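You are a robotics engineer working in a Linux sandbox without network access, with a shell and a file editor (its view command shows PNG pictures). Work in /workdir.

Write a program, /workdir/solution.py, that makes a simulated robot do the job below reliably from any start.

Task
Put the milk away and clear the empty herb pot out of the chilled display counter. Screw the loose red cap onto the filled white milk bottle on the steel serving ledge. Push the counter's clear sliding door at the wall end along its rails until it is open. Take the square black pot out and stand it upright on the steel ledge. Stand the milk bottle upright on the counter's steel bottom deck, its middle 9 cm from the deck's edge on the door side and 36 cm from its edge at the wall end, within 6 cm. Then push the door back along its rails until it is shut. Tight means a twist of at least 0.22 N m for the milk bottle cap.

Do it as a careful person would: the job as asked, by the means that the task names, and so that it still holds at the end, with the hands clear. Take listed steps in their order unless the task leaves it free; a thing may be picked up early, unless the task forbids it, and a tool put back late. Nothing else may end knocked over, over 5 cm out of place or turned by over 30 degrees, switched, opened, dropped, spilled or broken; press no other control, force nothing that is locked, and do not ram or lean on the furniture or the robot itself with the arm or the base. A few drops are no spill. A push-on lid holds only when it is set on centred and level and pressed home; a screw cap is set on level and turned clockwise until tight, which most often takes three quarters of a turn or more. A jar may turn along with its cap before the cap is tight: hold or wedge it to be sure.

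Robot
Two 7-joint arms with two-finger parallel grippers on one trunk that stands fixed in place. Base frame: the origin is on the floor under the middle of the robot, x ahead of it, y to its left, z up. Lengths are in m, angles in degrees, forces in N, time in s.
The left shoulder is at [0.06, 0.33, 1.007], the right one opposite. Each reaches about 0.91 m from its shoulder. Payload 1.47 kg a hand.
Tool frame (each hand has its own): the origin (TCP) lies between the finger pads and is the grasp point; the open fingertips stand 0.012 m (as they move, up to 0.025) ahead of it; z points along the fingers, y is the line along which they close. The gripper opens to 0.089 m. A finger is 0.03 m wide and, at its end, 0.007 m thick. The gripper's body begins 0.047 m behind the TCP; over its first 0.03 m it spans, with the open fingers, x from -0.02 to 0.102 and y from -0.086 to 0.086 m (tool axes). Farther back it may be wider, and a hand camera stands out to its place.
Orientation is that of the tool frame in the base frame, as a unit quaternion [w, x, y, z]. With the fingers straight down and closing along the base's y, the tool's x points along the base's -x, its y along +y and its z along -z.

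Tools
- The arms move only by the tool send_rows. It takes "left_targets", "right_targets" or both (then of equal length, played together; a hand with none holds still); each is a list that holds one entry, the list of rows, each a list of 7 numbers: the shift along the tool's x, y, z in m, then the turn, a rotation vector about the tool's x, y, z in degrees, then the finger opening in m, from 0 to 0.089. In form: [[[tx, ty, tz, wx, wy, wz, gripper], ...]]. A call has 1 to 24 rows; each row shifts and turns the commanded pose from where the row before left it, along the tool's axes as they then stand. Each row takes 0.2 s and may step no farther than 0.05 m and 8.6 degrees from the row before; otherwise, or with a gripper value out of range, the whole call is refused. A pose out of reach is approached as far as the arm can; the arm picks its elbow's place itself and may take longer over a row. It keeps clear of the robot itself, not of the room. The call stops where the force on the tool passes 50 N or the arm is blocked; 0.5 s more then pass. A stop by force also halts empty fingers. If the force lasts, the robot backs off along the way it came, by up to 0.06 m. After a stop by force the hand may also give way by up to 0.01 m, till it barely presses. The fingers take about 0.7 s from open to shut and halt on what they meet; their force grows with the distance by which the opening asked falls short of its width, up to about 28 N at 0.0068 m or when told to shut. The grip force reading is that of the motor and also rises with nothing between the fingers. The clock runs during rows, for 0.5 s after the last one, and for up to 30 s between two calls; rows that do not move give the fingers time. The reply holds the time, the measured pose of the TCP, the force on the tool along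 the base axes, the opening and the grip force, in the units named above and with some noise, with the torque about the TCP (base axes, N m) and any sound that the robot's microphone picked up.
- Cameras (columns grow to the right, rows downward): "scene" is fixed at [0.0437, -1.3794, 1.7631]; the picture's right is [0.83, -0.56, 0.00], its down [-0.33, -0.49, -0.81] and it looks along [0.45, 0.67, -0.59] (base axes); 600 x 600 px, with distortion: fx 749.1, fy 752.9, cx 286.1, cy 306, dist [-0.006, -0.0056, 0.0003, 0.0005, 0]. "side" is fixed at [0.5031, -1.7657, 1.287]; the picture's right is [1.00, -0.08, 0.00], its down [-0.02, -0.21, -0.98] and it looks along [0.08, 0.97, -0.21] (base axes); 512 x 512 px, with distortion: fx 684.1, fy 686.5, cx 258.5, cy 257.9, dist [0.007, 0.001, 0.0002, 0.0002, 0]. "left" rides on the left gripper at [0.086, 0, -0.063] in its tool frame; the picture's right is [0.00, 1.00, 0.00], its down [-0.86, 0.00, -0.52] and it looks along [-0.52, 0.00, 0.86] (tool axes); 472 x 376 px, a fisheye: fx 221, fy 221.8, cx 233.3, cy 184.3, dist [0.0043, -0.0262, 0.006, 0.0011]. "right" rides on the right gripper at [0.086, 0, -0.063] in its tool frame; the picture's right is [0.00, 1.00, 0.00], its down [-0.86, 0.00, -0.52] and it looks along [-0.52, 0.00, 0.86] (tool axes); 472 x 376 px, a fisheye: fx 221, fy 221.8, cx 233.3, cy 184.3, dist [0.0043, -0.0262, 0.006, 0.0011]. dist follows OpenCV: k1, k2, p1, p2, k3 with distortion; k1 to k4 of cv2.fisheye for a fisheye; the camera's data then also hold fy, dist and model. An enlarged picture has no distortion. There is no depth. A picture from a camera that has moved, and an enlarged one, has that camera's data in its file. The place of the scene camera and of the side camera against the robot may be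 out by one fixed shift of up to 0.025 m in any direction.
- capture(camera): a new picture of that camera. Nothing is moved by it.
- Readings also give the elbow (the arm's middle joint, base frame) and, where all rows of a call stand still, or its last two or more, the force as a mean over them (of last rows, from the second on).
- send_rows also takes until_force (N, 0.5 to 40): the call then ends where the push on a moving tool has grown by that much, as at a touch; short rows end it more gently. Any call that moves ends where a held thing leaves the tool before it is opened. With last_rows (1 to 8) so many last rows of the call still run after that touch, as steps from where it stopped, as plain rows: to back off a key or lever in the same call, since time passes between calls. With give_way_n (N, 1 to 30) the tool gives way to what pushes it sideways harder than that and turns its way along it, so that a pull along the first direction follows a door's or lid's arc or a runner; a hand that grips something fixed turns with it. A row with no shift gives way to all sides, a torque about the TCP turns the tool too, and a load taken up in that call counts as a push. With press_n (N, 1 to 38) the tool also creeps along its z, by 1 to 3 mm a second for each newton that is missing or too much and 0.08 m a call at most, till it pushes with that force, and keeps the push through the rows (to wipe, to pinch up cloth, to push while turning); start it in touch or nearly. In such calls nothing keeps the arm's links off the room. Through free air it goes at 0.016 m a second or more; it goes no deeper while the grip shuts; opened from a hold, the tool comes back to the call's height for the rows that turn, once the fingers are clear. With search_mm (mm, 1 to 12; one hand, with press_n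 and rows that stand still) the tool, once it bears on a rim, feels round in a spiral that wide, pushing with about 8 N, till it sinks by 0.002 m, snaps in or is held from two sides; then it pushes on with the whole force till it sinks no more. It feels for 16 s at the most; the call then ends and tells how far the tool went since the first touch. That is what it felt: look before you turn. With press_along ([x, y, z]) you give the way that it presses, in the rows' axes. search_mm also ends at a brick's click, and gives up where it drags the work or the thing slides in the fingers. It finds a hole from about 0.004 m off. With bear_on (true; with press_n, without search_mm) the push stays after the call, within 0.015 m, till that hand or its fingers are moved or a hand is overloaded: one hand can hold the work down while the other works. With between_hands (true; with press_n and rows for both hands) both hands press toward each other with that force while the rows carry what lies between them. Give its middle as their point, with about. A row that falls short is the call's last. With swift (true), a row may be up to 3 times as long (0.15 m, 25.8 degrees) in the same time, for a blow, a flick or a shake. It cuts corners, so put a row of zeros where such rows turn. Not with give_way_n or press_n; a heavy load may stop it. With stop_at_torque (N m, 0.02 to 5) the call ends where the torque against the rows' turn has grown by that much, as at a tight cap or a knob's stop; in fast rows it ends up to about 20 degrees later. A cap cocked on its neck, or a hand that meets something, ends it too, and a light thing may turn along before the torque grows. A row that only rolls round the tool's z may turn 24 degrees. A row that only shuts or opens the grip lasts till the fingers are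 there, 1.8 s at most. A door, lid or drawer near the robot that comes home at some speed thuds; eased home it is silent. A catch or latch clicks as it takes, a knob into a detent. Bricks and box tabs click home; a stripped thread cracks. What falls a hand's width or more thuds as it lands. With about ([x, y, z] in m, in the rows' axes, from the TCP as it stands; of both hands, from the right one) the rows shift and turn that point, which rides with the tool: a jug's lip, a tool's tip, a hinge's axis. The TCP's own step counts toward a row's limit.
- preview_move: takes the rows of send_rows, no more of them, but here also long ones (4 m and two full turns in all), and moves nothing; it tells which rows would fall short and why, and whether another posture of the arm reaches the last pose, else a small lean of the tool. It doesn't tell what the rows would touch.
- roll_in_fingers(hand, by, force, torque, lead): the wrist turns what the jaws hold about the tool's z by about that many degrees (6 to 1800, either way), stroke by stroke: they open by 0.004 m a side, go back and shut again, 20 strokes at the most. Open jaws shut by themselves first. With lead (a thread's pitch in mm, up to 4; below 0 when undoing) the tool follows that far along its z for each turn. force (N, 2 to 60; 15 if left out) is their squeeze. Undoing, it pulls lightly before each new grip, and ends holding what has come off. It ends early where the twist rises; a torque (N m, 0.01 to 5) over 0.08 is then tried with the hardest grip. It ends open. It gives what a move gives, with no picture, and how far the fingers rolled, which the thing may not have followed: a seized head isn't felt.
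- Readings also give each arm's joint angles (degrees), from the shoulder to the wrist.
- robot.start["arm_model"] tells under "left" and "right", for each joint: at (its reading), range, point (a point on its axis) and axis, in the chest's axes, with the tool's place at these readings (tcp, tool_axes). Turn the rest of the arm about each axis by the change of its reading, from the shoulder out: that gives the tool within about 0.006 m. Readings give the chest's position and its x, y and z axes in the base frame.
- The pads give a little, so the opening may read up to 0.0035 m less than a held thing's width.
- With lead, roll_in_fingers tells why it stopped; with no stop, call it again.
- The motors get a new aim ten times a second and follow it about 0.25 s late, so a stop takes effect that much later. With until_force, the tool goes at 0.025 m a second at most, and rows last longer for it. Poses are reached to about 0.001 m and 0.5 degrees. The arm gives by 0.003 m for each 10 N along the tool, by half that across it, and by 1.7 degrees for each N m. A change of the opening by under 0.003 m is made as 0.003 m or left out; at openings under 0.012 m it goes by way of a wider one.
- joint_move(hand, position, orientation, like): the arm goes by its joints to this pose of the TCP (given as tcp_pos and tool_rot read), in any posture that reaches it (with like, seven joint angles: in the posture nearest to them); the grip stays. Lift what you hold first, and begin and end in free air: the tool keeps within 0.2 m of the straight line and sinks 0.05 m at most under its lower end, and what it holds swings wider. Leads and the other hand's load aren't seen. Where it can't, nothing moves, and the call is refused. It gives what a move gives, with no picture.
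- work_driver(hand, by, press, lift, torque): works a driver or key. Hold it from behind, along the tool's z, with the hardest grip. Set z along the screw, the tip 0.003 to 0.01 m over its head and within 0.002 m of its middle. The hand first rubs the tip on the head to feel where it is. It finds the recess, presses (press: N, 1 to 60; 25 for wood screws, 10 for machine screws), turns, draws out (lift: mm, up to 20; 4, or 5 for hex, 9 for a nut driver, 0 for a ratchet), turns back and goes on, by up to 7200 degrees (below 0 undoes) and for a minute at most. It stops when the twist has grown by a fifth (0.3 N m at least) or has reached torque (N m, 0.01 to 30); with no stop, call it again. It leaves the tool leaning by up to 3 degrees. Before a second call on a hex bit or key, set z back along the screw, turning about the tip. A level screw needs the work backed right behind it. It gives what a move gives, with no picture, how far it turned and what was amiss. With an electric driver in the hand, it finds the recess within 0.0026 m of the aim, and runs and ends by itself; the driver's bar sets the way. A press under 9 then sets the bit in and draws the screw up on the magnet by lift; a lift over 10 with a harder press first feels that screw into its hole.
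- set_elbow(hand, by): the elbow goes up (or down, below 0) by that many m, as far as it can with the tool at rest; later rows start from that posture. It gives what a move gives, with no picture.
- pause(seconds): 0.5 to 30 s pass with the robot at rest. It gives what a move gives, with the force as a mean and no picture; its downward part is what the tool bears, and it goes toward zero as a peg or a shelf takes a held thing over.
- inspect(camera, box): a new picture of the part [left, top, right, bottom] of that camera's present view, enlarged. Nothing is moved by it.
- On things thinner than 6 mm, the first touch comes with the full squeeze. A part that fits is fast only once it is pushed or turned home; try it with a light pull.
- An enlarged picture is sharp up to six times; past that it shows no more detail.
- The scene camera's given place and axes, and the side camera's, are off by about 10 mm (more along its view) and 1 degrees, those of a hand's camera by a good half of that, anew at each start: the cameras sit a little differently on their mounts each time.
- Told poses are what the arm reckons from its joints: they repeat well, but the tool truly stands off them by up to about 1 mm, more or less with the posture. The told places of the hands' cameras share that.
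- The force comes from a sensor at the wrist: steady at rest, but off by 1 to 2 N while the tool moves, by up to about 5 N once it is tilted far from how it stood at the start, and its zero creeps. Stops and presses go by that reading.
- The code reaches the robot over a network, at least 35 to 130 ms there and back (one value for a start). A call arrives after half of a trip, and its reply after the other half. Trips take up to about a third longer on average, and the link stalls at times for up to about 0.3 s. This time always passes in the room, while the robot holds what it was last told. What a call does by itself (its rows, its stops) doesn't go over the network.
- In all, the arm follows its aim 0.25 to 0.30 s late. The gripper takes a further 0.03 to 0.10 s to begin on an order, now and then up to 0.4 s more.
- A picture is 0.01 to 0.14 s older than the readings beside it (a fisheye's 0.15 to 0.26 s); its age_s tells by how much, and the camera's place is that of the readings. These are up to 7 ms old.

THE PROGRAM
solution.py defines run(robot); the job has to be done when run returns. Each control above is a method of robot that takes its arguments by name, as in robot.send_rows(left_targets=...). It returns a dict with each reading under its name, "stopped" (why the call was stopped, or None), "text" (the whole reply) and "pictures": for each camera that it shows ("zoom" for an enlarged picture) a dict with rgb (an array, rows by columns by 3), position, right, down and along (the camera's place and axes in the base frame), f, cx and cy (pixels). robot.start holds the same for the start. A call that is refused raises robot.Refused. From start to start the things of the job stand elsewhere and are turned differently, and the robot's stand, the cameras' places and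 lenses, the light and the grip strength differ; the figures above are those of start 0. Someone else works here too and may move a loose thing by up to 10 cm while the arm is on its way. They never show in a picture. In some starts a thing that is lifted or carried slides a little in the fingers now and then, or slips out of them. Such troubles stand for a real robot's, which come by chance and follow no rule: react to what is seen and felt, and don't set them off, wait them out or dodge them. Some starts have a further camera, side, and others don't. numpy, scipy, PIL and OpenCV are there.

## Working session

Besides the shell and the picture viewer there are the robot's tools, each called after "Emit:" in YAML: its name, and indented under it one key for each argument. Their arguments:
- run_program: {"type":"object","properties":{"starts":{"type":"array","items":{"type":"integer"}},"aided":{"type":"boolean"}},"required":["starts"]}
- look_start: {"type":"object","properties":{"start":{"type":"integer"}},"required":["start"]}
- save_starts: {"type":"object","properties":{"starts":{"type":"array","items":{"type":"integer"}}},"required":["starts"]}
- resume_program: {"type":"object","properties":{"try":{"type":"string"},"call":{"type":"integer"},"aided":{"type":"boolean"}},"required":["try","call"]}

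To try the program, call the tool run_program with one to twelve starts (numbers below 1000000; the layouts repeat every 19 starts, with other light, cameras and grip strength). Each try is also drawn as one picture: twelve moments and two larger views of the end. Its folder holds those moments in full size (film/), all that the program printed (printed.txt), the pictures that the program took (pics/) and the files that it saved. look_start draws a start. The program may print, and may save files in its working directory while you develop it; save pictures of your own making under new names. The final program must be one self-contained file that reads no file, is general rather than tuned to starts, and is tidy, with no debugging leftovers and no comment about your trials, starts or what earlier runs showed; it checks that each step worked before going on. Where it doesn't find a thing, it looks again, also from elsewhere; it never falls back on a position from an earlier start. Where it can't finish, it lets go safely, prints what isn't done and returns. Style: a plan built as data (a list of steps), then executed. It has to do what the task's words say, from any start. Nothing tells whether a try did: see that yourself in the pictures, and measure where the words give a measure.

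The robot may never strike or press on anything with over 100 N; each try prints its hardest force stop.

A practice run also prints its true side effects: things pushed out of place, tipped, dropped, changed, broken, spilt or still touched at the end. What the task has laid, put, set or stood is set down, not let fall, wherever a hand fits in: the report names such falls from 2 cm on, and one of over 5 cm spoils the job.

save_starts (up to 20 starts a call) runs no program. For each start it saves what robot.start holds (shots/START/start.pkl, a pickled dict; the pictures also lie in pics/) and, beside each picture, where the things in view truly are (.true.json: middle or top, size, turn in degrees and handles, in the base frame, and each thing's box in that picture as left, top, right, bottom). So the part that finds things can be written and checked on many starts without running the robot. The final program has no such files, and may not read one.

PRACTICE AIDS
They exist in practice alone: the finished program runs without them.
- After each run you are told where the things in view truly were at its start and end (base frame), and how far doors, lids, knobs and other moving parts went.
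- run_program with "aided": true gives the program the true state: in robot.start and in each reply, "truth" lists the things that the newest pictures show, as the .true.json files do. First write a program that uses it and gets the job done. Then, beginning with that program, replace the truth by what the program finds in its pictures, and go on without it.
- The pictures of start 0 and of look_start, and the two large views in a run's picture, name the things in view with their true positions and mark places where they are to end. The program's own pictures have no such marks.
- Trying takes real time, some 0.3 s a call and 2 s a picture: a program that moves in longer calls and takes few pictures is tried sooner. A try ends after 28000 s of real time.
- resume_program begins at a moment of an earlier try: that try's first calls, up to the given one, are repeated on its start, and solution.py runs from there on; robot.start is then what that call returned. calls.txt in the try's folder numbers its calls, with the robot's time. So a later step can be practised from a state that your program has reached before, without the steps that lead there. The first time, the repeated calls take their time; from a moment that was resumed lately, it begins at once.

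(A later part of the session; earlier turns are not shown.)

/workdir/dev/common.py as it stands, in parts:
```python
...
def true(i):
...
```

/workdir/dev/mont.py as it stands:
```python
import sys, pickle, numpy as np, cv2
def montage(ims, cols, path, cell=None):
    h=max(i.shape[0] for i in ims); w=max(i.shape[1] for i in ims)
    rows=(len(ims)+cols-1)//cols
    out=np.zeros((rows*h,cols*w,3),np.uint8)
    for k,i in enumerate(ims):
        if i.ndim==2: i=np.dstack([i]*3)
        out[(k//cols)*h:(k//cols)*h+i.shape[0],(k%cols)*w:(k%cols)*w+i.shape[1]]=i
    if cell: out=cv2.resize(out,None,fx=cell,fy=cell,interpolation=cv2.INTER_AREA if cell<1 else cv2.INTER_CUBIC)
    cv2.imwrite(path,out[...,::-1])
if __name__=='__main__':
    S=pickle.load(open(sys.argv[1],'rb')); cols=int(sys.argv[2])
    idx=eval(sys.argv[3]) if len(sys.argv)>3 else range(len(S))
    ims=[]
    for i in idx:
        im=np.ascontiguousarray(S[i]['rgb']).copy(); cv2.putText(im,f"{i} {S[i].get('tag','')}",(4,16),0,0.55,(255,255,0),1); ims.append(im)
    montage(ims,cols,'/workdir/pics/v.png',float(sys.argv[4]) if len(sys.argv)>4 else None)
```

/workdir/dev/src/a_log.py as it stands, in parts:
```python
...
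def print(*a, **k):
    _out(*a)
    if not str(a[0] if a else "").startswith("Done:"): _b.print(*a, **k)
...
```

```bash
cd /workdir; cat dev/src/h_routes.py dev/src/i_job.py
```

```text
# --------------------------------------------------------------------------- grasps and paths

HOVER = 0.007
CAP_GRIP, CAP_CARRIED = 0.0255, LEDGE_TOP + BOTTLE_HEIGHT + 0.07
GRIP_WIDTHS = {"cap": (0.036, 0.046), "bottle": (0.072, 0.081), "pot": (0.05, 0.085)}


def heading_of(direction):
    return math.degrees(math.atan2(direction[1], direction[0]))


def wrapped(angle, period=360):
    return (angle + period / 2) % period - period / 2


def approaches(hands, grasp, opening, cost, near):
    """Routes that come down from behind to a pose near the grasp and go in along the fingers."""
    before = backed(grasp, near)
    return [Route(hand, [shifted(backed(before, back), rise * UP), before, grasp], opening, cost + extra)
            for hand in hands for back, rise, extra in ((0.09, 0.05, 0.0), (0.03, 0.13, 0.2))]


def cap_grasps(cap, counter):
    return [route for heading in range(0, 360, 20) for route in approaches(
        HANDS, Pose(cap.foot + CAP_GRIP * UP, aim(counter.yaw + heading, 90)), 0.066, 0.0, 0.045)]


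def bottle_grasps(bottle, counter, hands=HANDS, height=0.12):
    return [route for heading in range(-90, 91, 10) for pitch in (4, 10) for route in approaches(
        hands, Pose(bottle.foot + height * UP, aim(counter.yaw + heading, pitch)), WIDE_OPEN, 0.0, 0.075)]


def pot_grasps(pot, counter):
    """Grasps across two faces of the pot or, less gladly, across two corners."""
    routes = []
    for heading in pot.yaw + np.arange(0, 360, 7.5):
        askew, sideways = abs(wrapped(heading - pot.yaw, 90)), abs(wrapped(heading - counter.yaw))
        for pitch, depth in ((2, 0.042), (3, 0.036), (4, 0.03), (12, 0.03), (22, 0.022), (35, 0.018),
                             (50, 0.016), (70, 0.02), (90, 0.024)):
            if (askew < 1 if pitch > 60 else sideways < 95 and not 20 < askew < 35):
                grasp = Pose(pot.foot + (POT_HEIGHT - depth) * UP, aim(heading, pitch, pitch < 45))
                routes += approaches(HANDS, grasp, WIDE_OPEN, min(askew / 20, 1.2) + min(pitch, 50) / 100, 0.07)
    return routes


GRASPS = {"bottle": bottle_grasps, "pot": pot_grasps}


def crowding(places):
    """The cost of a pot on the ledge near the milk's way, given where the things are to stand."""
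    if "pot" not in places or places["pot"][0] > RAIL_BACK:
        return 0.0
    low, high = sorted([places["bottle"][1] if "bottle" in places else -0.55, MILK_GOAL[1]])
    gap = max(low - places["pot"][1], places["pot"][1] - high)
    return np.clip(12 * (0.28 - gap), 0.0, 3.0)


def paths_along_ledge(counter, name, places):
    """Paths of a thing's foot, with their costs, to other places on the ledge."""
    (x, y, _), low = places[name], LEDGE_TOP + HOVER
    return [(counter.to_base([(x, y, low), (LEDGE_MIDDLE, place, low), (LEDGE_MIDDLE, place, LEDGE_TOP)]),
             2 * abs(place - y) + crowding({**places, name: (LEDGE_MIDDLE, place)}))
            for place in np.arange(-0.1, -0.9, -0.04)]


def paths_out(counter, name, places):
    """Paths over the rail to places on the ledge that leave the milk's way free, or to the deck's front."""
    x, y, _ = places[name]
    clear, inside, outside = min(x, SHELF_EDGES[0][0] + 0.02), min(x, RAIL_BACK + 0.055), LEDGE_DEPTH - 0.055
    share = (x - clear) / max(x - inside, 0.01)
    deck, over, ledge = DECK_TOP + HOVER, RAIL_TOP + 0.016, LEDGE_TOP + HOVER
    paths = []
    for gate in (-0.11, -0.18, -0.25, -0.32, -0.39, -0.46):
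        for place in {gate, -0.11, -0.18, -0.63, -0.72}:
            feet = [(x, y, deck), (clear, y + share * (gate - y), deck), (inside, gate, deck + 0.022),
                    (inside, gate, over), (outside, gate, over), (outside - 0.01, gate, ledge),
                    (LEDGE_MIDDLE, place, ledge), (LEDGE_MIDDLE, place, LEDGE_TOP)]
            cost = abs(gate - y) + abs(place - gate) + crowding({**places, name: feet[-1]})
            paths.append((counter.to_base(feet), cost))
        if x > DECK_FRONT + 0.06:
            feet = [(x, y, deck), (DECK_FRONT + 0.05, gate, deck), (DECK_FRONT + 0.05, gate, DECK_TOP)]
            paths.append((counter.to_base(feet), 4 + 3 * abs(gate + 0.3)))
    return paths


def paths_in(counter, name, places):
    """Paths over the rail and low over the deck to the milk's place."""
    x, y, z = places[name]
    inside, outside = RAIL_BACK + 0.06, LEDGE_DEPTH - 0.055
    deck, over, ledge = DECK_TOP + HOVER, RAIL_TOP + 0.016, LEDGE_TOP + HOVER
    end = [(*MILK_GOAL, deck), (*MILK_GOAL, DECK_TOP)]
    if z < LEDGE_TOP - 0.01:
        return [(counter.to_base([(x, y, deck)] + end), 0.0)]
    return [(counter.to_base([(x, y, ledge), (outside, gate, ledge), (outside, gate, over), (inside, gate, over),
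                              (inside + 0.01, gate, deck)] + end), abs(gate - y) + abs(gate - MILK_GOAL[1]))
            for gate in (-0.3, -0.36, -0.405, -0.44)]


def path_gaps(thing, feet, solids):
    """How near the thing comes to the solids at each point along a path of its foot."""
    rods = ([(0.03 * UP, 0.12 * UP, 0.036)] if thing.kind is POT
            else [(0.02 * UP, 0.158 * UP, BOTTLE_RADIUS), (0.16 * UP, 0.212 * UP, CAP_RADIUS)])
    centres, radii = beads(rods)
    places = np.vstack([np.linspace(a, b, 20) for a, b in zip([thing.foot, *feet], feet)])
    return (gaps(places[:, None] + centres, solids) - radii).min(1)


def carries(hand, arm, pose, posture, thing, paths, cost=0.0):
    """Routes for a hand that holds the thing: along each path, turning on the way, and back off it."""
    routes = []
    for feet, path_cost in paths:
        walked = np.cumsum(np.linalg.norm(np.diff([thing.foot, *feet], axis=0)[:, :2], axis=1))
        straight = wrapped(heading_of(feet[-1] - arm.shoulder) - heading_of(pose.R[:, 2]))
        for swing in (0.0, straight, straight - 20, straight + 20, straight - 45, straight + 45):
            turns = [spin(swing * share) for share in walked / max(walked[-1], 0.01)]
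            keys = [Pose(foot + R @ (pose.p - thing.foot), R @ pose.R) for foot, R in zip(feet, turns)]
            before = backed(keys[-1], 0.075)
            for back, rise, extra in ((0.08, 0.05, 0.0), (0.02, 0.13, 0.2)):
                routes.append(Route(hand, [pose, *keys, before, shifted(backed(before, back), rise * UP)], WIDE_OPEN,
                                    cost + path_cost + extra + abs(swing) / 150, posture,
                                    Thing(thing.kind, feet[-1], thing.yaw + swing)))
    return routes


def door_pushes(room, arms, goal):
    """Routes that take the handle loosely between the fingers and push it to the goal or part of the way."""
    def at_handle(arm, door, pitch, most):
        swing = np.clip(wrapped(heading_of(room.handle(door) - arm.shoulder) - room.counter.yaw), -most, most)
        R = room.counter.R @ turn(math.radians(swing) * DOOR_UP) @ aim(0, pitch)
        return backed(Pose(room.handle(door) + 0.012 * room.counter.R @ DOOR_UP, R), 0.009)

    stops = [goal] + [stop for stop in DOOR_TRAVEL * np.array([0.35, 0.5, 0.65])
                      if abs(goal - stop) < abs(goal - room.door) - 0.07]
    routes = []
    for hand, stop, pitch, most in itertools.product(HANDS, stops, (30, 38, 46), (0, 12, 24)):
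        first, middle, last = (at_handle(arms[hand], door, pitch, most)
                               for door in (room.door, (room.door + stop) / 2, stop))
        cost = most / 60 + abs(pitch - 34) / 40 + (stop != goal) * (3 + 3 * abs(stop - DOOR_TRAVEL / 2))
        routes.append(Route(hand, [backed(first, 0.075), first, middle, last, backed(last, 0.075)],
                            0.034, cost, note=stop))
    return routes


def viewpoints(body, hand, points, headings, distance):
    """Poses in which the hand's camera looks down at the points, for each (heading, cost)."""
    lens, routes = body.lenses[hand], []
    gaze = lens.R @ unit([0.0, -0.2, 1.0])
    for (heading, cost), farther, (pitch, camera_up) in itertools.product(
            headings, (0.0, 0.07), ((90, False), (72, False), (58, False), (40, True), (24, True))):
        R = aim(heading, pitch, camera_up)
        pose = Pose(points.mean(0) - R @ (lens.p + (distance + farther) * gaze), R)
        view = body.view_at(hand, pose)
        hidden = 1 - view.shows(view.project(points)).mean()
        routes.append(Route(hand, [pose], WIDE_OPEN, cost + 5 * farther + 4 * hidden, note=heading))
    return routes
# --------------------------------------------------------------------------- looking, reaching and carrying

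ATTEMPTS = 4

# name: the thing in a hand; way: the poses that the hand has passed since it took hold.
Hold = namedtuple("Hold", "name way")


class Job:
    """What the robot knows of the room, and the motions that the steps are made of."""

    def __init__(self, robot):
        self.body = Body(robot)
        self.room, self.rests, self.holds, self.sightings = None, {}, {}, []

    # ---- planning and free moves

    def solids(self, hand, without=(), other_rests=False):
        """What a hand must keep clear of; an idle other arm may be taken to have gone to rest."""
        other = OTHER[hand]
        posture = self.body.posture(other)
        if other_rests and other not in self.holds:
            posture = self.rests.get(other, posture)
        without = [*without, *(hold.name for holder, hold in self.holds.items() if holder == hand)]
        return (self.room.solids(without) + [PLATFORM]
                + arm_solids(self.body.arms[other], posture, self.body.openings[other]))

    def choose(self, routes, without=(), extra_cost=None):
        """The routes that can be driven, best first, each in its best posture."""
        def sort(route):
            return route.hand, route.opening, len(route.keys)

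        choices, best = [], {}
        for (hand, _, _), group in itertools.groupby(sorted(routes, key=sort), sort):
            choices += rehearse(self.body.arms[hand], self.body.posture(hand), list(group),
                                self.solids(hand, without, other_rests=True))
        if extra_cost:
            choices = [choice._replace(cost=choice.cost + extra_cost(choice)) for choice in choices]
        for choice in sorted(choices, key=lambda c: c.cost):
            best.setdefault(id(choice.route), choice)
        return list(best.values())

    def travel(self, hand, goal):
        """Take an empty hand through free air to a posture."""
        arm, hop = self.body.arms[hand], 0.75
        for _ in range(ATTEMPTS):
            start = self.body.posture(hand)
            if np.linalg.norm((goal - start) * JOINT_WEIGHTS) < 0.02:
                return
            way = next(filter(None, (way_through_air(arm, start, goal, self.body.openings[hand], self.solids(hand), margin)
                                     for margin in (0.05, 0.035, 0.02))), None)
            if way is None:
                break
            hops = [posture for a, b in zip([start] + way, way) for posture in np.linspace(
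                a, b, 2 + int(np.linalg.norm((b - a) * JOINT_WEIGHTS) / hop))[1:]]
            if all(self.body.hop(hand, posture) for posture in hops):
                return
            hop *= 0.6
        raise Trouble(f"the {hand} arm does not get to its place")

    def rest(self, hand):
        if hand not in self.holds and np.abs(self.body.posture(hand) - self.rests[hand]).max() > 0.35:
            self.travel(hand, self.rests[hand])

    def begin(self, choice):
        """Bring a hand to the first key of its route, with the other one out of the way."""
        hand = choice.route.hand
        self.rest(OTHER[hand])
        self.travel(hand, choice.trail[0])
        if abs(self.body.openings[hand] - choice.route.opening) > 0.003:
            self.body.grip(hand, choice.route.opening)
        self.body.glide(hand, choice.route.keys[:1])

    # ---- looking

    def view_from(self, hands, points, headings, distance):
        """Aim a hand's camera at the points; gives the route taken, or None where no hand gets there."""
        choices = self.choose([route for hand in hands
                               for route in viewpoints(self.body, hand, points, headings, distance)])
        if not choices:
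            return None
        self.begin(choices[0])
        return choices[0].route

    def sight(self, hand, guess, reach):
        """The thing as measured in an enlarged picture of where it should be, or None."""
        view = self.body.zoom(hand, vertices(guess))
        if view is None:
            return None
        if guess.kind is POT:
            thing, share = measure_pot(view, guess, 1.5 * reach)
        else:
            shallow = unit(view.p - vertices(guess).mean(0))[2] < 0.4
            thing, edges, share = measure_red(view, guess, reach, shallow)
        LOG(*KEEP(view, guess, thing, share))
        LOG("sight", hand, guess.kind.name, round(share, 2), np.round(self.room.counter.to_local(thing.foot), 4), round(thing.yaw), CHECK(thing))
        if share < guess.kind.share or abs(thing.foot[2] - guess.foot[2]) > 0.008:
            return None
        thing = thing._replace(foot=at_height(thing.foot, guess.foot[2]))
        if guess.kind is not POT:
            self.sightings.append((view, thing, edges))
        return thing

    def look(self, hand, kind):
        """Look for a thing from where the hand is, first at its last place; notes and gives it, or None."""
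        thing = self.room.things.get(kind.name)
        thing = thing and self.sight(hand, thing._replace(kind=kind), 0.012)
        if thing is None:
            view = self.body.picture(hand)
            guesses = sorted((found for feet in self.room.floors(kind) for found in spot(view, kind, feet)),
                             key=lambda found: -found[0])
            thing = next(filter(None, (self.sight(hand, guess, 0.018) for _, guess in guesses[:3])), None)
        if thing:
            self.room.things[kind.name] = thing
        return thing

    def find(self, kind, hands=()):
        """Look for a thing with these hands where they are, then from one viewpoint after another."""
        for hand in hands:
            if self.look(hand, kind):
                return self.room.things[kind.name]
        free = [hand for hand in HANDS if hand not in self.holds]
        for foot, heading in self.room.lookouts(kind):
            headings = [(self.room.counter.yaw + heading + aside, abs(aside) / 40) for aside in (0, -20, 20, -45, 45)]
            route = self.view_from(free, vertices(Thing(kind, foot, 0.0)), headings, 0.36 if kind is POT else 0.3)
            if route and self.look(route.hand, kind):
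                return self.room.things[kind.name]
        raise Trouble(f"the {kind.name} is not to be seen standing anywhere")

    # ---- taking hold

    def reach(self, choice, name, eye):
        """Bring the open fingers round the thing, looking at it before each stretch."""
        hand, planned = choice.route.hand, self.room.things[name]
        self.begin(choice)
        passed = []
        for key in choice.route.keys[1:3]:
            thing = self.look(eye, planned.kind)
            if thing is None or np.linalg.norm(thing.foot - planned.foot) > 0.012 or (
                    thing.kind is POT and abs(wrapped(thing.yaw - planned.yaw, 90)) > 15):
                return passed, False
            passed.insert(0, self.body.pose(hand))
            if self.body.creep(hand, shifted(key, thing.foot - planned.foot), 4.5):
                return passed, False
        return passed, True

    def pick(self, name, plan, eye=None):
        """Take hold of a thing by the route that plan() gives; returns the hand and its way back."""
        for _ in range(ATTEMPTS + 2):
            choice = plan()
            if choice is None:
                raise Trouble(f"there is no way to get at the {name}")
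            LOG("pick", name, choice.route.hand, "heading", round(wrapped(heading_of(choice.route.keys[2].R[:, 2]) - self.room.counter.yaw)), "dip", round(math.degrees(math.asin(np.clip(-choice.route.keys[2].R[2, 2], -1, 1)))), "clearance", round(choice.clearance, 3), "cost", round(choice.cost, 2), np.degrees(choice.trail[-1]).round().astype(int).tolist())
            hand, before = choice.route.hand, self.room.things[name]
            way_back, there = self.reach(choice, name, eye or hand)
            if there:
                self.body.grip(hand, 0.0)
                if self.grips(hand, name):
                    self.holds[hand] = Hold(name, [self.body.pose(hand)])
                    return hand, way_back
                self.body.grip(hand, choice.route.opening)
            self.body.glide(hand, way_back)
            if there or way_back or self.room.things[name] is before:
                self.find(before.kind, [eye or hand])
        raise Trouble(f"the {name} cannot be gripped")

    def grips(self, hand, name):
        low, high = GRIP_WIDTHS[name]
        return low < self.body.width(hand) < high

    def release(self, hand, way_back, opening=WIDE_OPEN):
        self.body.grip(hand, opening)
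        self.holds.pop(hand, None)
        self.body.glide(hand, way_back)

    # ---- carrying

    def bear(self, hand, keys, pace=0.022):
        """Move what the hand holds through the poses; gives whether it is still held, unhindered."""
        for key in keys:
            if self.body.glide(hand, [key], pace) or not self.grips(hand, self.holds[hand].name):
                return False
            self.holds[hand].way.append(key)
        return True

    def set_down(self, hand, key):
        """Lower the held thing until its support is felt."""
        for _ in range(ATTEMPTS):
            before = self.body.force(hand)[2]
            touched = self.body.creep(hand, shifted(key, -0.006 * UP), 4.0, pace=0.002)
            if not touched or self.body.force(hand)[2] - before > 1.5 or self.body.pose(hand).p[2] < key.p[2] + 0.003:
                return

    def clear_paths(self, thing, paths, without=()):
        """Those of the paths on which the thing itself touches nothing, dearer where it comes close."""
        counter = self.room.counter
        solids = self.room.solids([thing.kind.name, "ledge", "rail", "deck", *without])
        places = {name: counter.to_local(other.foot) for name, other in self.room.things.items() if name not in without}
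        measured = [(feet, cost, path_gaps(thing, feet, solids)) for feet, cost in paths(counter, thing.kind.name, places)]
        return [(feet, cost + 4 * np.mean(np.maximum(0, 1 - gap / AMPLE)))
                for feet, cost, gap in measured if gap.min() > min(0.012, gap[0] - 0.003, gap[-1] - 0.008)]

    def plan_transfer(self, name, paths, without=()):
        """A good pair of a route to the thing and a route on with it, or None."""
        thing, ignored = self.room.things[name], [name, *without]
        paths = self.clear_paths(thing, paths, without)
        if not paths:
            return None
        best, best_cost = None, np.inf
        for pick in self.choose(GRASPS[name](thing, self.room.counter), ignored):
            hand, posture = pick.route.hand, pick.trail[-1]
            if pick.cost + min(cost for _, cost in paths) > best_cost - 0.7:
                break
            routes = carries(hand, self.body.arms[hand], pick.route.keys[-1], posture, thing, paths, pick.cost)
            for carry in self.choose([route for route in routes if route.cost < best_cost], ignored)[:1]:
                if carry.cost < best_cost:
                    best, best_cost = (pick, carry), carry.cost
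        return best

    def make_room(self, name, choices):
        """Move a thing along the ledge, out of the way of these routes; gives whether that could be done."""
        solids = [solid for choice in choices for posture in choice.trail[::2]
                  for solid in arm_solids(self.body.arms[choice.route.hand], posture, choice.route.opening)]
        carried = choices[-1].route.note

        def paths(counter, name, places):
            if carried and carried.kind is POT:
                places = {**places, "pot": counter.to_local(carried.foot)}
            return [(feet, cost) for feet, cost in paths_along_ledge(counter, name, places)
                    if path_gaps(self.room.things[name], feet[-1:], solids)[-1] > 0.045]

        return self.plan_transfer(name, paths) and self.transfer(name, paths)

    def with_room(self, plan, hindrance):
        """The first of the routes that plan(without) gives; a thing that hinders them much is moved first."""
        choices = plan(())
        if hindrance and (not choices or choices[-1].cost > 2.0):
            freer = plan((hindrance,))
            if freer and (not choices or freer[-1].cost < choices[-1].cost - 1.3):
                LOG("make room", choices and choices[-1].cost, freer[-1].cost)
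                if self.make_room(hindrance, freer):
                    choices = plan(())
        return choices[0] if choices else None

    def transfer(self, name, paths, hindrance=None):
        """Pick a thing up, stand it at the end of one of its paths and look at it there."""
        hand, way_back = self.pick(name, lambda: self.with_room(
            lambda without: self.plan_transfer(name, paths, without), hindrance))
        thing = self.room.things[name]
        choices = self.choose(carries(hand, self.body.arms[hand], self.body.pose(hand), self.body.posture(hand),
                                      thing, self.clear_paths(thing, paths)))
        if not choices:
            self.release(hand, way_back)
            return thing
        _, *way, placed, before, away = choices[0].route.keys
        LOG("carry", name, "to", np.round(self.room.counter.to_local(choices[0].route.note.foot), 3), "clearance", round(choices[0].clearance, 3), "cost", round(choices[0].cost, 2), np.degrees(choices[0].trail[-1]).round().astype(int).tolist())
        if self.bear(hand, way):
            self.set_down(hand, placed)
            self.release(hand, [before, away])
            self.room.things[name] = choices[0].route.note
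        else:
            self.let_go(hand)
        return self.find(thing.kind, [hand])

    def let_go(self, hand):
        """Take what the hand still holds back to where it stood, open the fingers and draw back."""
        hold = self.holds[hand]
        if self.grips(hand, hold.name) and len(hold.way) > 1:
            self.bear(hand, hold.way[:0:-1])
            if self.grips(hand, hold.name):
                self.set_down(hand, hold.way[0])
        here = self.body.pose(hand)
        self.release(hand, [backed(here, 0.075), shifted(backed(here, 0.1), 0.05 * UP)])
```

```bash
cd /workdir; cat dev/src/j_steps.py; cat dev/common.py dev/ed.py
```

```text
# --------------------------------------------------------------------------- the steps

TIGHT_TWIST = 0.42
SEATED_CAP_FOOT = 0.2217
HANDLE_PLAY = 0.022


def locate_counter(job):
    """Find the counter roughly, and a resting place for each arm beside it."""
    body = job.body
    views = list(body.first_views.values())
    counter, score = find_counter(views)
    for rise, swing in ((0.06, 25), (0.0, -50)):
        if score > 0.6:
            break
        for hand in HANDS:
            here = body.pose(hand)
            body.glide(hand, [Pose(here.p + rise * UP, spin(swing) @ here.R)])
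            views.append(body.picture(hand))
        counter, score = find_counter(views)
    LOG("counter", counter.origin.round(4), round(counter.yaw, 2), round(score, 2))
    if score < 0.4:
        raise Trouble("the counter is not to be seen")
    job.room = Room(counter)
    for hand, side in zip(HANDS, (1, -1)):
        places = [body.arms[hand].shoulder + [ahead, side * out, 0.12]
                  for ahead, out in ((0.25, 0.08), (0.22, 0.0), (0.15, 0.2))]
        choices = job.choose([Route(hand, [Pose(place, aim(0, 90, False))], WIDE_OPEN, 0.3 * rank)
                              for rank, place in enumerate(places)])
        if not choices:
            raise Trouble(f"the {hand} arm has no place to rest")
        job.rests[hand] = choices[0].trail[0]


def survey(job):
    """See the cap and the bottle from several sides, to learn how the hand cameras sit."""
    body, room = job.body, job.room
    views = list(body.first_views.values())
    for kind in (CAP, OPEN_BOTTLE):
        job.find(kind, HANDS)
    for hand in HANDS:
        used = []
        for share in (0.5, 0.9, 0.1):
            cap, collar = vertices(room.things["cap"]), vertices(room.things["bottle"])
            points = np.vstack([cap] * round(20 - 20 * share) + [collar] * round(30 * share))
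            headings = [(heading, sum(3 * max(0.0, 1 - abs(wrapped(heading - other)) / 60) for other in used))
                        for heading in room.counter.yaw + np.arange(-120, 121, 15)]
            route = job.view_from([hand], points, headings, 0.33)
            if route:
                used.append(route.note)
                views.append(body.picture(hand))
                for kind in (CAP, OPEN_BOTTLE):
                    job.look(hand, kind)
    body.mounts, things = calibrate(job.sightings, body.mounts)
    LOG("mounts", {h: (np.round(m[:3] * 1000, 1).tolist(), np.degrees(m[3:]).round(2).tolist()) for h, m in body.mounts.items()}, [CHECK(t) for t in things.values()])
    room.things.update(things)
    room.counter, score = refine_counter([view.mounted(body.mounts[view.hand]) for view in views],
                                         room.counter, (0.012, 0.006, 0.003))
    LOG("counter", room.counter.origin.round(4), round(room.counter.yaw, 2), round(score, 2))
    if score < 0.4:
        raise Trouble("the counter's edges do not show well enough")


def roll_room(arm, posture):
    """How far the wrist can still turn the tool clockwise, and the other way."""
    tool, _, axes = arm.forward(posture[None])
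    up, down = math.degrees(arm.high[6] - posture[6]), math.degrees(posture[6] - arm.low[6])
    return (up, down) if axes[0, 6] @ tool.R[0, :, 2] > 0 else (down, up)


def fetch_cap(job):
    """Pick the cap up from above and hold it over the bottle; gives the hand."""
    room = job.room

    def over_bottle(pose):
        return [Pose(at_height(place, CAP_CARRIED), pose.R) for place in (pose.p, room.things["bottle"].foot)]

    def plan(without):
        routes = [route._replace(keys=route.keys + ([] if without else over_bottle(route.keys[-1])))
                  for route in cap_grasps(room.things["cap"], room.counter)]
        return job.choose(routes, ["cap", "ledge", *without], lambda choice: max(0.0, 300 - roll_room(
            job.body.arms[choice.route.hand], choice.trail[-1])[0]) / 400)[:1]

    for _ in range(ATTEMPTS):
        hand, _ = job.pick("cap", lambda: job.with_room(plan, "bottle"))
        if job.bear(hand, over_bottle(job.body.pose(hand)), 0.03):
            return hand
        job.let_go(hand)
        job.find(CAP, [hand])
    raise Trouble("the cap does not stay in the fingers")


def held_cap(job, hand):
    """Where the foot of the held cap lies, seen from the TCP, or None."""
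    tool = job.body.pose(hand)
    guess = Thing(CAP, tool.p - CAP_GRIP * UP, 0.0)
    cap, _, share = measure_red(job.body.zoom(hand, vertices(guess)), guess, 0.006, True)
    LOG("held cap", round(share, 2), np.round((cap.foot - tool.p) @ tool.R * 1000, 1))
    return cap.foot - tool.p if share > 0.6 else None


def seat_cap(job, hand):
    """Set the held cap on the neck; gives the height of the TCP at which it will be tight, or None."""
    body = job.body
    over = body.pose(hand)
    for search in ({}, {"search_mm": 4}):
        bottle = job.look(hand, OPEN_BOTTLE)
        offset = held_cap(job, hand)
        if bottle is None or offset is None:
            return None
        foot = bottle.foot - offset
        body.glide(hand, [Pose(foot + (BOTTLE_HEIGHT + 0.004) * UP, over.R)], 0.015)
        body.send(hand, np.zeros((10, 6)), press_n=7, **search)
        LOG("seat", np.round((body.pose(hand).p - foot) * 1000, 1))
        if body.pose(hand).p[2] - foot[2] < SEATED_CAP_FOOT + 0.003:
            return foot[2] + TIGHT_CAP_FOOT
        body.glide(hand, [over])
    return None


def turn_cap(job, hand, untwisted):
    """Turn the seated cap clockwise, in as many strokes as it takes; gives the twist and the angle."""
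    body, turned, short_turns = job.body, 0.0, 0

    def roll(angle, step, **options):
        count = math.ceil(abs(angle) / step)
        return body.send(hand, [[0, 0, 0, 0, 0, angle / count]] * count, **options)

    while True:
        twist, before = body.torque(hand)[2] - untwisted, body.pose(hand)
        ahead, behind = roll_room(body.arms[hand], body.posture(hand))
        if twist > TIGHT_TWIST or turned > 720 or not job.grips(hand, "cap"):
            return twist, turned
        if ahead < 10:
            body.grip(hand, 0.054)
            roll(-min(behind - 10, 200), 16)
            body.grip(hand, 0.0)
            turned += 10
            continue
        # A stop by torque springs back, so the last degrees are turned in short plain moves.
        if short_turns > 0 or twist > 0.12:
            roll(3, 1.5, press_n=5)
            short_turns -= 1
        else:
            short_turns = 5 if roll(min(ahead - 4, 96), 4, press_n=5, stop_at_torque=0.14) else 0
        turned += max(apart(before, body.pose(hand))[1], 2)


def screw_cap(job):
    """One hand holds the bottle while the other sets the cap on and turns it tight."""
    body, room = job.body, job.room
    hand = fetch_cap(job)

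    def plan():
        grasps = bottle_grasps(room.things["bottle"], room.counter, [OTHER[hand]], 0.085)
        return next(iter(job.choose(grasps, ["bottle", "cap"])), None)

    holder, way_back = job.pick("bottle", plan, eye=hand)
    over = Pose(at_height(room.things["bottle"].foot, CAP_CARRIED), body.pose(hand).R)
    body.glide(hand, [over])
    untwisted = body.torque(hand)[2]
    tight_height = seat_cap(job, hand)
    if tight_height is None:
        raise Trouble("the cap does not go onto the neck")
    del job.holds[hand].way[1:]
    twist, turned = turn_cap(job, hand, untwisted)
    proud = body.pose(hand).p[2] - tight_height
    LOG("turned", turned, "twist", round(twist, 2), "proud", round(proud * 1000, 1))
    if twist < TIGHT_TWIST or proud > 0.003:
        raise Trouble("the cap does not come down tight")
    job.release(hand, [Pose(over.p, body.pose(hand).R)], 0.066)
    del room.things["cap"]
    job.release(holder, way_back)
    job.find(CAPPED_BOTTLE, [hand, holder])


def stretch(choice):
    """The cost of a route on which the elbow comes near to straight."""
    return max(0.0, 55 - math.degrees(choice.trail[:, 3].min())) / 5


def push_door(job, goal):
    """Push the door by its handle until its end stop is felt, changing hands where one falls short."""
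    body, room = job.body, job.room
    for _ in range(ATTEMPTS):
        choices = job.choose(door_pushes(room, body.arms, goal), ["door", "handle"], stretch)
        if not choices:
            raise Trouble("no hand reaches the door's handle")
        route = choices[0].route
        LOG("door", route.hand, route.note, "clearance", round(choices[0].clearance, 3), "cost", round(choices[0].cost, 2))
        hand, (entry, first, middle, last, _) = route.hand, route.keys
        job.begin(choices[0])
        if body.creep(hand, first, 7) or abs(body.grip(hand, 0.0) - HANDLE_THICKNESS) > 0.006:
            job.release(hand, [entry], route.opening)
            raise Trouble("the door's handle is not where it should be")
        body.grip(hand, HANDLE_PLAY)
        onward = unit(last.p - first.p)
        play = (HANDLE_PLAY - HANDLE_THICKNESS) / 2
        at_end = route.note == goal
        stopped = body.glide(hand, [middle, shifted(last, (-0.025 if at_end else play) * onward)], 0.025)
        if at_end and not stopped:
            stopped = body.creep(hand, shifted(last, 0.03 * onward), 9, pace=0.003)
        short = (last.p - body.pose(hand).p) @ onward + play
        LOG("door short", round(short * 1000, 1), stopped)
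        room.door = route.note - np.sign(goal - room.door) * short
        centred = shifted(body.pose(hand), -play * onward)
        body.glide(hand, [centred])
        job.release(hand, [backed(centred, 0.075)], route.opening)
        if at_end and stopped and abs(short) < 0.02:
            return
    raise Trouble("the door does not reach its end stop")


def take_pot_out(job):
    room = job.room
    pot = job.find(POT)
    for _ in range(ATTEMPTS):
        if room.on_ledge(pot):
            return
        pot = job.transfer("pot", paths_out, "bottle")
    raise Trouble("the pot does not stand on the ledge")


def put_milk_in(job):
    room = job.room
    for _ in range(ATTEMPTS):
        bottle = job.transfer("bottle", paths_in, "pot")
        off = room.counter.to_local(bottle.foot)[:2] - MILK_GOAL
        if not room.on_ledge(bottle) and np.linalg.norm(off) < 0.035 and off[0] > -0.014:
            return
    raise Trouble("the bottle does not stand at its place")


def clear_hands(job):
    for hand in HANDS:
        job.rest(hand)


# --------------------------------------------------------------------------- the plan

Step = namedtuple("Step", "what action arguments", defaults=((),))

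PLAN = [
    Step("find the counter", locate_counter),
    Step("find the cap and the bottle", survey),
    Step("screw the cap onto the milk bottle", screw_cap),
    Step("push the door open", push_door, (DOOR_TRAVEL,)),
    Step("stand the herb pot on the ledge", take_pot_out),
    Step("stand the milk on the deck", put_milk_in),
    Step("push the door shut", push_door, (0.0,)),
    Step("take the hands clear", clear_hands),
]


def run(robot):
    job = Job(robot)
    for number, step in enumerate(PLAN):
        try:
            step.action(job, *step.arguments)
        except (Trouble, robot.Refused) as trouble:
            print(f"Stopped: {trouble}.")
            print("Not done:", "; ".join(left.what for left in PLAN[number:]))
            for hand in list(job.holds):
                job.let_go(hand)
            return
        print("Done:", step.what)
import glob, json, pickle, sys, time, os
sys.path.insert(0,'/workdir/dev')
from mont import montage
exec(''.join(open(f).read() for f in sorted(glob.glob('/workdir/dev/src/*.py'))))
STARTS=sorted(int(d) for d in os.listdir('/workdir/shots'))
def start(i): return pickle.load(open(f'/workdir/shots/{i}/start.pkl','rb'))
def true(i):
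    T={}
    for j in (i%19+19,i%19,i):
      for f in glob.glob(f'/workdir/shots/{j}/pics/*.true.json'):
        for t in json.load(open(f))['things']: T[t['name']]=t
    L=T['steel serving ledge']; o=np.array(L['top'])-spin(L['yaw'])@[0.065,-0.635,0]
    F=Frame(o[0],o[1],L['yaw'])
    cap=np.array(T['milk bottle cap']['centre']) if 'milk bottle cap' in T else F.to_base([0.06,-0.573,0.718])
    return dict(counter=F,bottle=np.array(T['milk bottle']['centre']),cap=cap,pot=np.array(T['square herb pot']['centre']),potyaw=T['square herb pot']['yaw'],hascap='milk bottle cap' in T)
TOFILE=False
import builtins; print=builtins.print
def sights(pattern):
    out=[]
    for f in sorted(glob.glob(f'/workdir/runs/{pattern}/sights.pkl')):
        with open(f,'rb') as h:
            while True:
                try: s=pickle.load(h)
                except EOFError: break
                v=View.__new__(View); v.__dict__.update(s['view']); v.rgb=cv2.imdecode(v.rgb,1); v.told=Pose(*v.told)
                s['view']=v; s['run']=f.split('/')[-2]; s['cal']=not np.allclose(v.p,v.told.p); s['kind']=globals()[s['kind']]
                c=np.array(s['true']['centre']); s['foot']=c-[0,0,{'cap':0.008,'bottle':0.115,'pot':0.075}[s['kind'].name]]
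                out.append(s)
    return out
def drawn(v,pts,col=(0,255,0)):
    im=v.rgb.copy()
    for p in v.project(pts):
        if np.all(np.abs(p)<5000): cv2.circle(im,tuple(int(round(x)) for x in p),1,col,-1)
    return im
def sheet(ims,name,cols=5,size=250):
    ims=[cv2.resize(i,(size,size*i.shape[0]//i.shape[1]),interpolation=cv2.INTER_AREA) for i in ims]
    ims=[np.pad(i,((0,size-i.shape[0]),(0,0),(0,0))) for i in ims]
    ims+=[ims[0]*0]*(-len(ims)%cols)
    cv2.imwrite(f'/workdir/pics/{name}.png',np.vstack([np.hstack(ims[k:k+cols]) for k in range(0,len(ims),cols)])[...,::-1])
D='/workdir/dev/src/'
def sub(p, a, b, n=1):
    p=D+p; s=open(p).read(); assert a in s, (p, a); open(p,'w').write(s.replace(a,b) if n==0 else s.replace(a,b,n))
def cut(p, a, b, new):
    p=D+p; s=open(p).read(); i=s.index(a); j=s.index(b,i) if b else len(s); open(p,'w').write(s[:i]+new+s[j:])
```

```bash
cd /workdir; ls runs | tail -12; for s in 008_start0 009_start1 009_start2 009_start7 009_start8; do echo == $s; ls runs/$s | tr '\n' ' '; grep -hE "held cap|seat|turned" runs/$s/log.txt runs/$s/printed.txt 2>/dev/null| head; done; grep -A32 "# seat" runs/009_start1/log.txt | cut -c1-210
```

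```text
002_start0
003_start0
004_start0
006_start0
007_start0
008_start0
009_start1
009_start13
009_start16
009_start2
009_start7
009_start8
== 008_start0
calls.txt film film.png pics printed.txt solution.py    # held cap 0.92 [ 0.4 -0.9 25.2]
   # seat [9.000e-01 2.000e-01 2.216e+02]
   # turned 274.37047030055817 twist 0.71 proud 1.6
== 009_start1
calls.txt film film.png log.txt pics printed.txt sights.pkl solution.py    # held cap 0.9 [ 2.6 -2.3 22.9]
   # seat [-4.000e-01 -1.000e-01  2.231e+02]
   # turned 273.22385386274254 twist 0.54 proud 3.6
== 009_start2
calls.txt film film.png log.txt pics printed.txt sights.pkl solution.py    # held cap 0.89 [ 1.9 -0.3 22.7]
   # seat [ -0.5   1.  223.3]
   # turned 272.2977070480245 twist 0.73 proud 3.3
== 009_start7
calls.txt film film.png log.txt pics printed.txt sights.pkl solution.py    # held cap 0.87 [ 4.1 -0.8 23.7]
   # seat [  0.7  -0.5 231.9]
   # held cap 0.88 [ 3.5 -0.1 23.6]
   # seat [ 5.00e-01 -1.00e-01  2.23e+02]
   # turned 272.55049005000296 twist 0.53 proud 3.3
== 009_start8
calls.txt film film.png log.txt pics printed.txt sights.pkl solution.py    # held cap 0.83 [ 0.6 -0.5 23.5]
   # seat [ -0.4   0.4 222.4]
   # turned 273.75961057301254 twist 0.6 proud 2.7
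   # seat [-4.000e-01 -1.000e-01  2.231e+02]
     106.3 r send_ n24 press_n=5 stop_at=0.14 p[0.6282 -0.0696 0.9554] F[-3.9 -0.8 4.4] T[0.25 0.21 0.06] w0.0416 q[59 45 -56 72 37 82 -39] 
     111.7 r send_ n24 press_n=5 stop_at=0.14 p[0.6283 -0.0682 0.9543] F[-3.5 1.5 3.7] T[0.24 -0.05 0.03] w0.0416 q[64 50 -67 73 45 84 54] 
     115.6 r send_ n24 press_n=5 stop_at=0.14 p[0.6295 -0.0689 0.9534] F[-0.8 -0.1 0.1] T[-0.07 -0.06 -0.17] w0.0416 q[65 53 -72 72 50 87 111] row 16 (right hand): TORQUE
     116.6 r send_ n2 press_n=5 p[0.6299 -0.068 0.9532] F[-1.1 -0.2 6.4] T[-0.08 -0.09 0.21] w0.0416 q[65 54 -72 72 50 87 114] 
     117.6 r send_ n2 press_n=5 p[0.6299 -0.0684 0.9532] F[-1.0 -0.2 4.8] T[-0.07 -0.14 0.23] w0.0416 q[65 54 -72 72 50 87 116] 
     118.6 r send_ n2 press_n=5 p[0.6298 -0.0689 0.9537] F[-0.8 0.2 5.3] T[-0.12 -0.07 0.28] w0.0416 q[65 54 -73 72 50 87 119] 
     119.6 r send_ n2 press_n=5 p[0.6299 -0.0687 0.9537] F[-0.7 0.6 4.8] T[0.01 -0.09 0.31] w0.0416 q[65 54 -73 72 51 87 122] 
     120.6 r send_ n2 press_n=5 p[0.6302 -0.0687 0.9536] F[-1.2 0.0 4.9] T[-0.09 -0.09 0.36] w0.0416 q[65 54 -73 72 51 87 125] 
     121.6 r send_ n2 press_n=5 p[0.63 -0.0687 0.9536] F[-0.8 -0.2 4.5] T[-0.08 -0.11 0.4] w0.0416 q[66 54 -73 72 51 87 127] 
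     122.7 r send_ n2 press_n=5 p[0.6303 -0.0694 0.9536] F[-1.3 -0.6 4.4] T[-0.27 -0.14 0.4] w0.0416 q[66 54 -74 72 51 87 130] 
     123.7 r send_ n2 press_n=5 p[0.6302 -0.0689 0.9535] F[-0.9 -0.4 4.5] T[-0.19 -0.05 0.55] w0.0416 q[66 55 -74 72 52 88 133] 
   # turned 273.22385386274254 twist 0.54 proud 3.6
Stopped: the cap does not come down tight.
Not done: screw the cap onto the milk bottle; push the door open; stand the herb pot on the ledge; stand the milk on the deck; push the door shut; take the hands clear
     125.7 r send_ n3  p[0.6301 -0.069 0.9535] F[0.1 0.0 0.3] T[0.01 0.01 0.01] w0.0884 q[66 55 -74 72 51 87 133] 
     127.3 r send_ n5  p[0.6297 -0.0691 1.0251] F[0.1 -0.1 0.0] T[0.03 0.02 0.02] w0.0884 q[60 51 -73 60 49 97 138] 
     128.9 r send_ n5  p[0.6291 -0.0692 1.1035] F[0.0 0.1 0.0] T[0.01 -0.01 0.0] w0.0884 q[39 52 -64 26 51 113 147] 
     130.4 l send_ n3  p[0.6267 -0.0688 0.7951] F[0.3 -0.6 -0.4] T[-0.05 -0.02 -0.02] w0.0887 q[49 54 -30 103 137 75 -143] 
     132.0 l send_ n5  p[0.6015 0.0007 0.8083] F[0.4 -0.4 -0.4] T[-0.06 -0.02 -0.04] w0.0887 q[46 47 -33 115 131 82 -147] 
     133.4 l send_ n4  p[0.5933 0.0232 0.863] F[0.4 -0.4 -0.2] T[-0.03 -0.01 -0.05] w0.0887 q[48 37 -38 121 126 81 -144] 
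```

```bash
cd /workdir; python - <<'E'
import json,glob
for f in ['shots/19/pics/000_scene.true.json']:
    for f in glob.glob('shots/19/pics/*scene.true.json'):
        for t in json.load(open(f))['things']:
            if any(k in t['name'] for k in ('milk','pot')): print(t)
E
cat dev/t13.py; cat dev/fake.py; cat dev/brief.sh; cat dev/build.py; ls runs/009_start7/pics | head -50
```

```text
{'name': 'milk bottle', 'centre': [0.558, -0.043, 0.825], 'size': [0.078, 0.078, 0.23], 'yaw': -79.0, 'tilt': 0, 'foot_top_z': [0.71, 0.94], 'box': [290, 211, 317, 276]}
{'name': 'square herb pot', 'centre': [0.849, 0.043, 0.755], 'size': [0.068, 0.068, 0.15], 'yaw': -123.0, 'tilt': 0, 'foot_top_z': [0.68, 0.83], 'box': [387, 224, 420, 276]}
from common import *
S=[s for s in sights('009*') if s['cal']]
ims=[]
for s in S:
    if s['kind'] is POT or np.linalg.norm(s['guess'][0]-s['foot'])>0.008 or min(abs(s['foot'][2]-z) for z in (.71,.68))>0.002: continue
    v=s['view']; th=Thing(s['kind'],s['foot'],0); pts=vertices(th); d=pts.mean(0)-v.p
    e=trace(v,red_tone(v,1.0),pts,0.003)
    if len(e.pixels)<20: continue
    m=misfit(v,pts,e); A=np.column_stack([e.normals,e.normals[:,0]**2,e.normals[:,1]**2])
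    c=least_squares(lambda x:A@x-m,np.zeros(4),loss='cauchy',f_scale=0.5).x
    print(s['run'][4:],'CAP' if s['kind'] is CAP else 'OPEN' if s['kind'] is OPEN_BOTTLE else 'CAPPED','dist %.2f elev %2.0f mm/px %.2f f %d'%(np.linalg.norm(d),math.degrees(math.asin(-unit(d)[2])),np.linalg.norm(d)/221*1000,v.focal[0]),'n',len(m),'shift',c[:2].round(2),'grow side/vert',c[2:].round(2))
    if s['kind'] is not CAP and len(ims)<10 and s['run'][4:] in('start13','start8'): ims.append(drawn(v,pts))
sheet(ims,'v')
"""Kinematic stand-in for testing the planner: python fake.py first last [random]"""
from common import *
import common, sys
G=common.__dict__
class Refused(Exception): pass
class FakeRobot:
    Refused=Refused
    def __init__(s,i): s.start=start(i%19)
class FakeBody(Body):
    def __init__(s,robot):
        s.q=None; Body.__init__(s,robot); s.q={h:np.radians(robot.start[h+'_joint angles']) for h in HANDS}; s.w={h:0.089 for h in HANDS}
        s.hops=0; s.least=1; s.tw=0; s.W=robot.W; s.job=None; s.hold={}
    def pose(s,h):
        if s.q is None: return Body.pose(s,h)
        t=s.arms[h].forward(s.q[h][None])[0]; return Pose(t.p[0],t.R[0])
    def posture(s,h): return s.q[h].copy()
    def width(s,h): return s.w[h]
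    def force(s,h): return np.zeros(3)
    def torque(s,h): return np.array([0,0,s.tw])
    def hop(s,h,q): s.q[h]=q.copy(); s.hops+=1; return True
    def picture(s,h): return None
    def send(s,h,steps,**o):
        t=s.pose(h)
        for st in steps:
            t=Pose(t.p+t.R@st[:3],t.R@turn(np.radians(st[3:])))
            q,ok=s.arms[h].solve(Pose(t.p[None],t.R[None]),s.q[h][None],8)
            if not ok[0]: s.W['short']=s.W.get('short',0)+1; LOG('short',h,np.degrees(q[0]).round(),s.W['counter'].to_local(t.p).round(3))
            s.q[h]=q[0]
            if s.hold.get(h,(None,))[0]=='door' and 'until_force' in o:
                d=HANDLE_SHUT[1]-s.W['counter'].to_local(t.p+0.009*t.R[:,2])[1]
                if d>0.5455 or d<-0.0055: return 'stop'
        if h in s.hold and s.hold[h][0]!='door':
            n,off,R0,yaw=s.hold[h]; t=s.pose(h); M=t.R@R0.T
            s.W[n]=s.W[n]._replace(foot=at_height(t.p+M@off,s.W[n].foot[2]),yaw=yaw+heading_of(M[:,0]))
        return None
    def grip(s,h,op):
        s.openings[h]=op; s.w[h]=op; t=s.pose(h)
        if op==0:
            for n,w,hh in (('cap',.041,.0255),('bottle',.077,.1),('pot',.06,.12)):
                if n in s.W and np.linalg.norm((t.p-s.W[n].foot)[:2])<0.01 and abs(t.p[2]-s.W[n].foot[2]-hh)<0.04:
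                    s.w[h]=w; s.hold[h]=(n,s.W[n].foot-t.p,t.R,s.W[n].yaw); return w
            s.w[h]=0.011; s.hold[h]=('door',)
        elif op>0.03 and h in s.hold:
            n=s.hold.pop(h)[0]
            if n in('bottle','pot'):
                X=s.W['counter'].to_local(s.W[n].foot)[0]
                s.W[n]=s.W[n]._replace(foot=at_height(s.W[n].foot,LEDGE_TOP if X<0.15 else DECK_TOP))
        return s.w[h]
def look(self,hand,kind):
    t=self.body.W[kind.name]._replace(kind=kind); v=self.body.view_at(hand,self.body.pose(hand))
    vis=v.shows(v.project(vertices(t))).mean()
    if vis<0.6 or np.linalg.norm(v.p-t.foot)>0.7:
        LOG('NOT SEEN',kind.name,hand,round(vis,2)); self.body.W['unseen']=self.body.W.get('unseen',[])+[kind.name]; return None
    self.room.things[kind.name]=t; return t
Job.look=look
G['Body']=FakeBody
def one(i,rand):
    T=true(i%19); F=T['counter']; r=FakeRobot(i)
    W=r.W=dict(counter=F,cap=Thing(CAP,at_height(T['cap'],LEDGE_TOP),0),bottle=Thing(OPEN_BOTTLE,at_height(T['bottle'],LEDGE_TOP),0),pot=Thing(POT,at_height(T['pot'],DECK_TOP),T['potyaw']))
    if rand:
        g=np.random.default_rng(i)
        W['pot']=Thing(POT,F.to_base([g.uniform(.25,.40),g.uniform(-.47,-.068),DECK_TOP]),g.uniform(0,360))
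        while True:
            b=np.array([g.uniform(.035,.095),g.uniform(-.56,-.27),LEDGE_TOP]); c=np.array([g.uniform(.03,.1),g.uniform(-.67,-.48),LEDGE_TOP])
            if np.linalg.norm(b-c)>0.075: break
        W['bottle']=Thing(OPEN_BOTTLE,F.to_base(b),0); W['cap']=Thing(CAP,F.to_base(c),0)
    desc=' '.join(f"{n}{np.round(F.to_local(W[n].foot)[:2],2)}" for n in('cap','bottle','pot'))+f" yaw {wrapped(W['pot'].yaw-F.yaw,90):.0f} sh {np.round(F.to_local([0.06,0.33,0])[:2],2)}"
    G['find_counter']=lambda v:(F,1.0); G['refine_counter']=lambda v,f,g:(F,1.0); G['calibrate']=lambda s,m:(m,{})
    FakeBody.picture=lambda s,h:s.first_views[h]
    def seat(job,hand):
        job.body.glide(hand,[shifted(job.body.pose(hand),-0.055*UP)]); return job.body.pose(hand).p[2]
    G['seat_cap']=seat
    def turn_(job,hand,u): job.body.send(hand,[[0,0,0,0,0,8]]*int(min(290,roll_room(job.body.arms[hand],job.body.posture(hand))[0]-10)/8)); return 0.5,0
    G['turn_cap']=turn_
    logs=[]; G['LOG']=lambda *a:logs.append(' '.join(map(str,a))); globals()['LOG']=G['LOG']
    job=Job(r); t=time.time(); res='ok'
    for st in PLAN:
        try: st.action(job,*st.arguments)
        except Trouble as e: res=f'FAIL {st.what}: {e}'; break
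    desc+=' end '+' '.join(f"{n}{np.round(F.to_local(W[n].foot)[:2],2)}" for n in('bottle','pot'))
    print(i,res,desc,f"hops {job.body.hops} short {W.get('short',0)} unseen {W.get('unseen')} {time.time()-t:.0f}s",flush=True)
    if res!='ok' or 'v' in sys.argv: print('\n'.join('      '+l[:200] for l in logs if not l.startswith(('counter','mounts','turned','door short'))))
for i in (range(int(sys.argv[1]),int(sys.argv[2])) if ',' not in sys.argv[1] else map(int,filter(None,sys.argv[1].split(',')))): one(i,'random' in sys.argv)
grep -v "NOT SEEN\|pick cap\|pick bottle left h.*-[78]0" | sed 's/ clearance / c/; s/ heading / h/; s/ cost / $/; s/\[[-0-9, ]*\]$//; s/unseen .* \([0-9]*s\)/\1/; s/\(\.[0-9][0-9]\)[0-9]\{6,\}/\1/g' | awk '/^[0-9]/{print ""; print; next}{gsub(/^ +/,""); printf "%s| ", $0}' | cut -c1-700
import glob, sys, re
final = len(sys.argv) > 1 and sys.argv[1] == 'final'
files = [f for f in sorted(glob.glob('/workdir/dev/src/*.py')) if not (final and f.endswith('a_log.py'))]
text = '\n\n\n'.join(open(f).read().strip('\n') for f in files) + '\n'
if final:
    text = ''.join(l for l in text.splitlines(True) if not re.match(r'\s*(LOG|TRACE)\(', l))
    text = text.replace(' as refusal:', ':')
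open('/workdir/solution.py', 'w').write(text)
print(len(text.splitlines()), 'lines')
000_left.json
000_left.png
000_right.json
000_right.png
000_scene.json
000_scene.png
001_left.json
001_left.png
002_zoom.json
002_zoom.png
003_left.json
003_left.png
004_right.json
004_right.png
006_zoom.json
006_zoom.png
012_left.json
012_left.png
013_zoom.json
013_zoom.png
014_left.json
014_left.png
015_zoom.json
015_zoom.png
016_zoom.json
016_zoom.png
021_left.json
021_left.png
022_zoom.json
022_zoom.png
023_left.json
023_left.png
024_zoom.json
024_zoom.png
030_left.json
030_left.png
031_zoom.json
031_zoom.png
032_left.json
032_left.png
033_zoom.json
033_zoom.png
034_zoom.json
034_zoom.png
035_zoom.json
035_zoom.png
044_right.json
044_right.png
045_zoom.json
045_zoom.png
```

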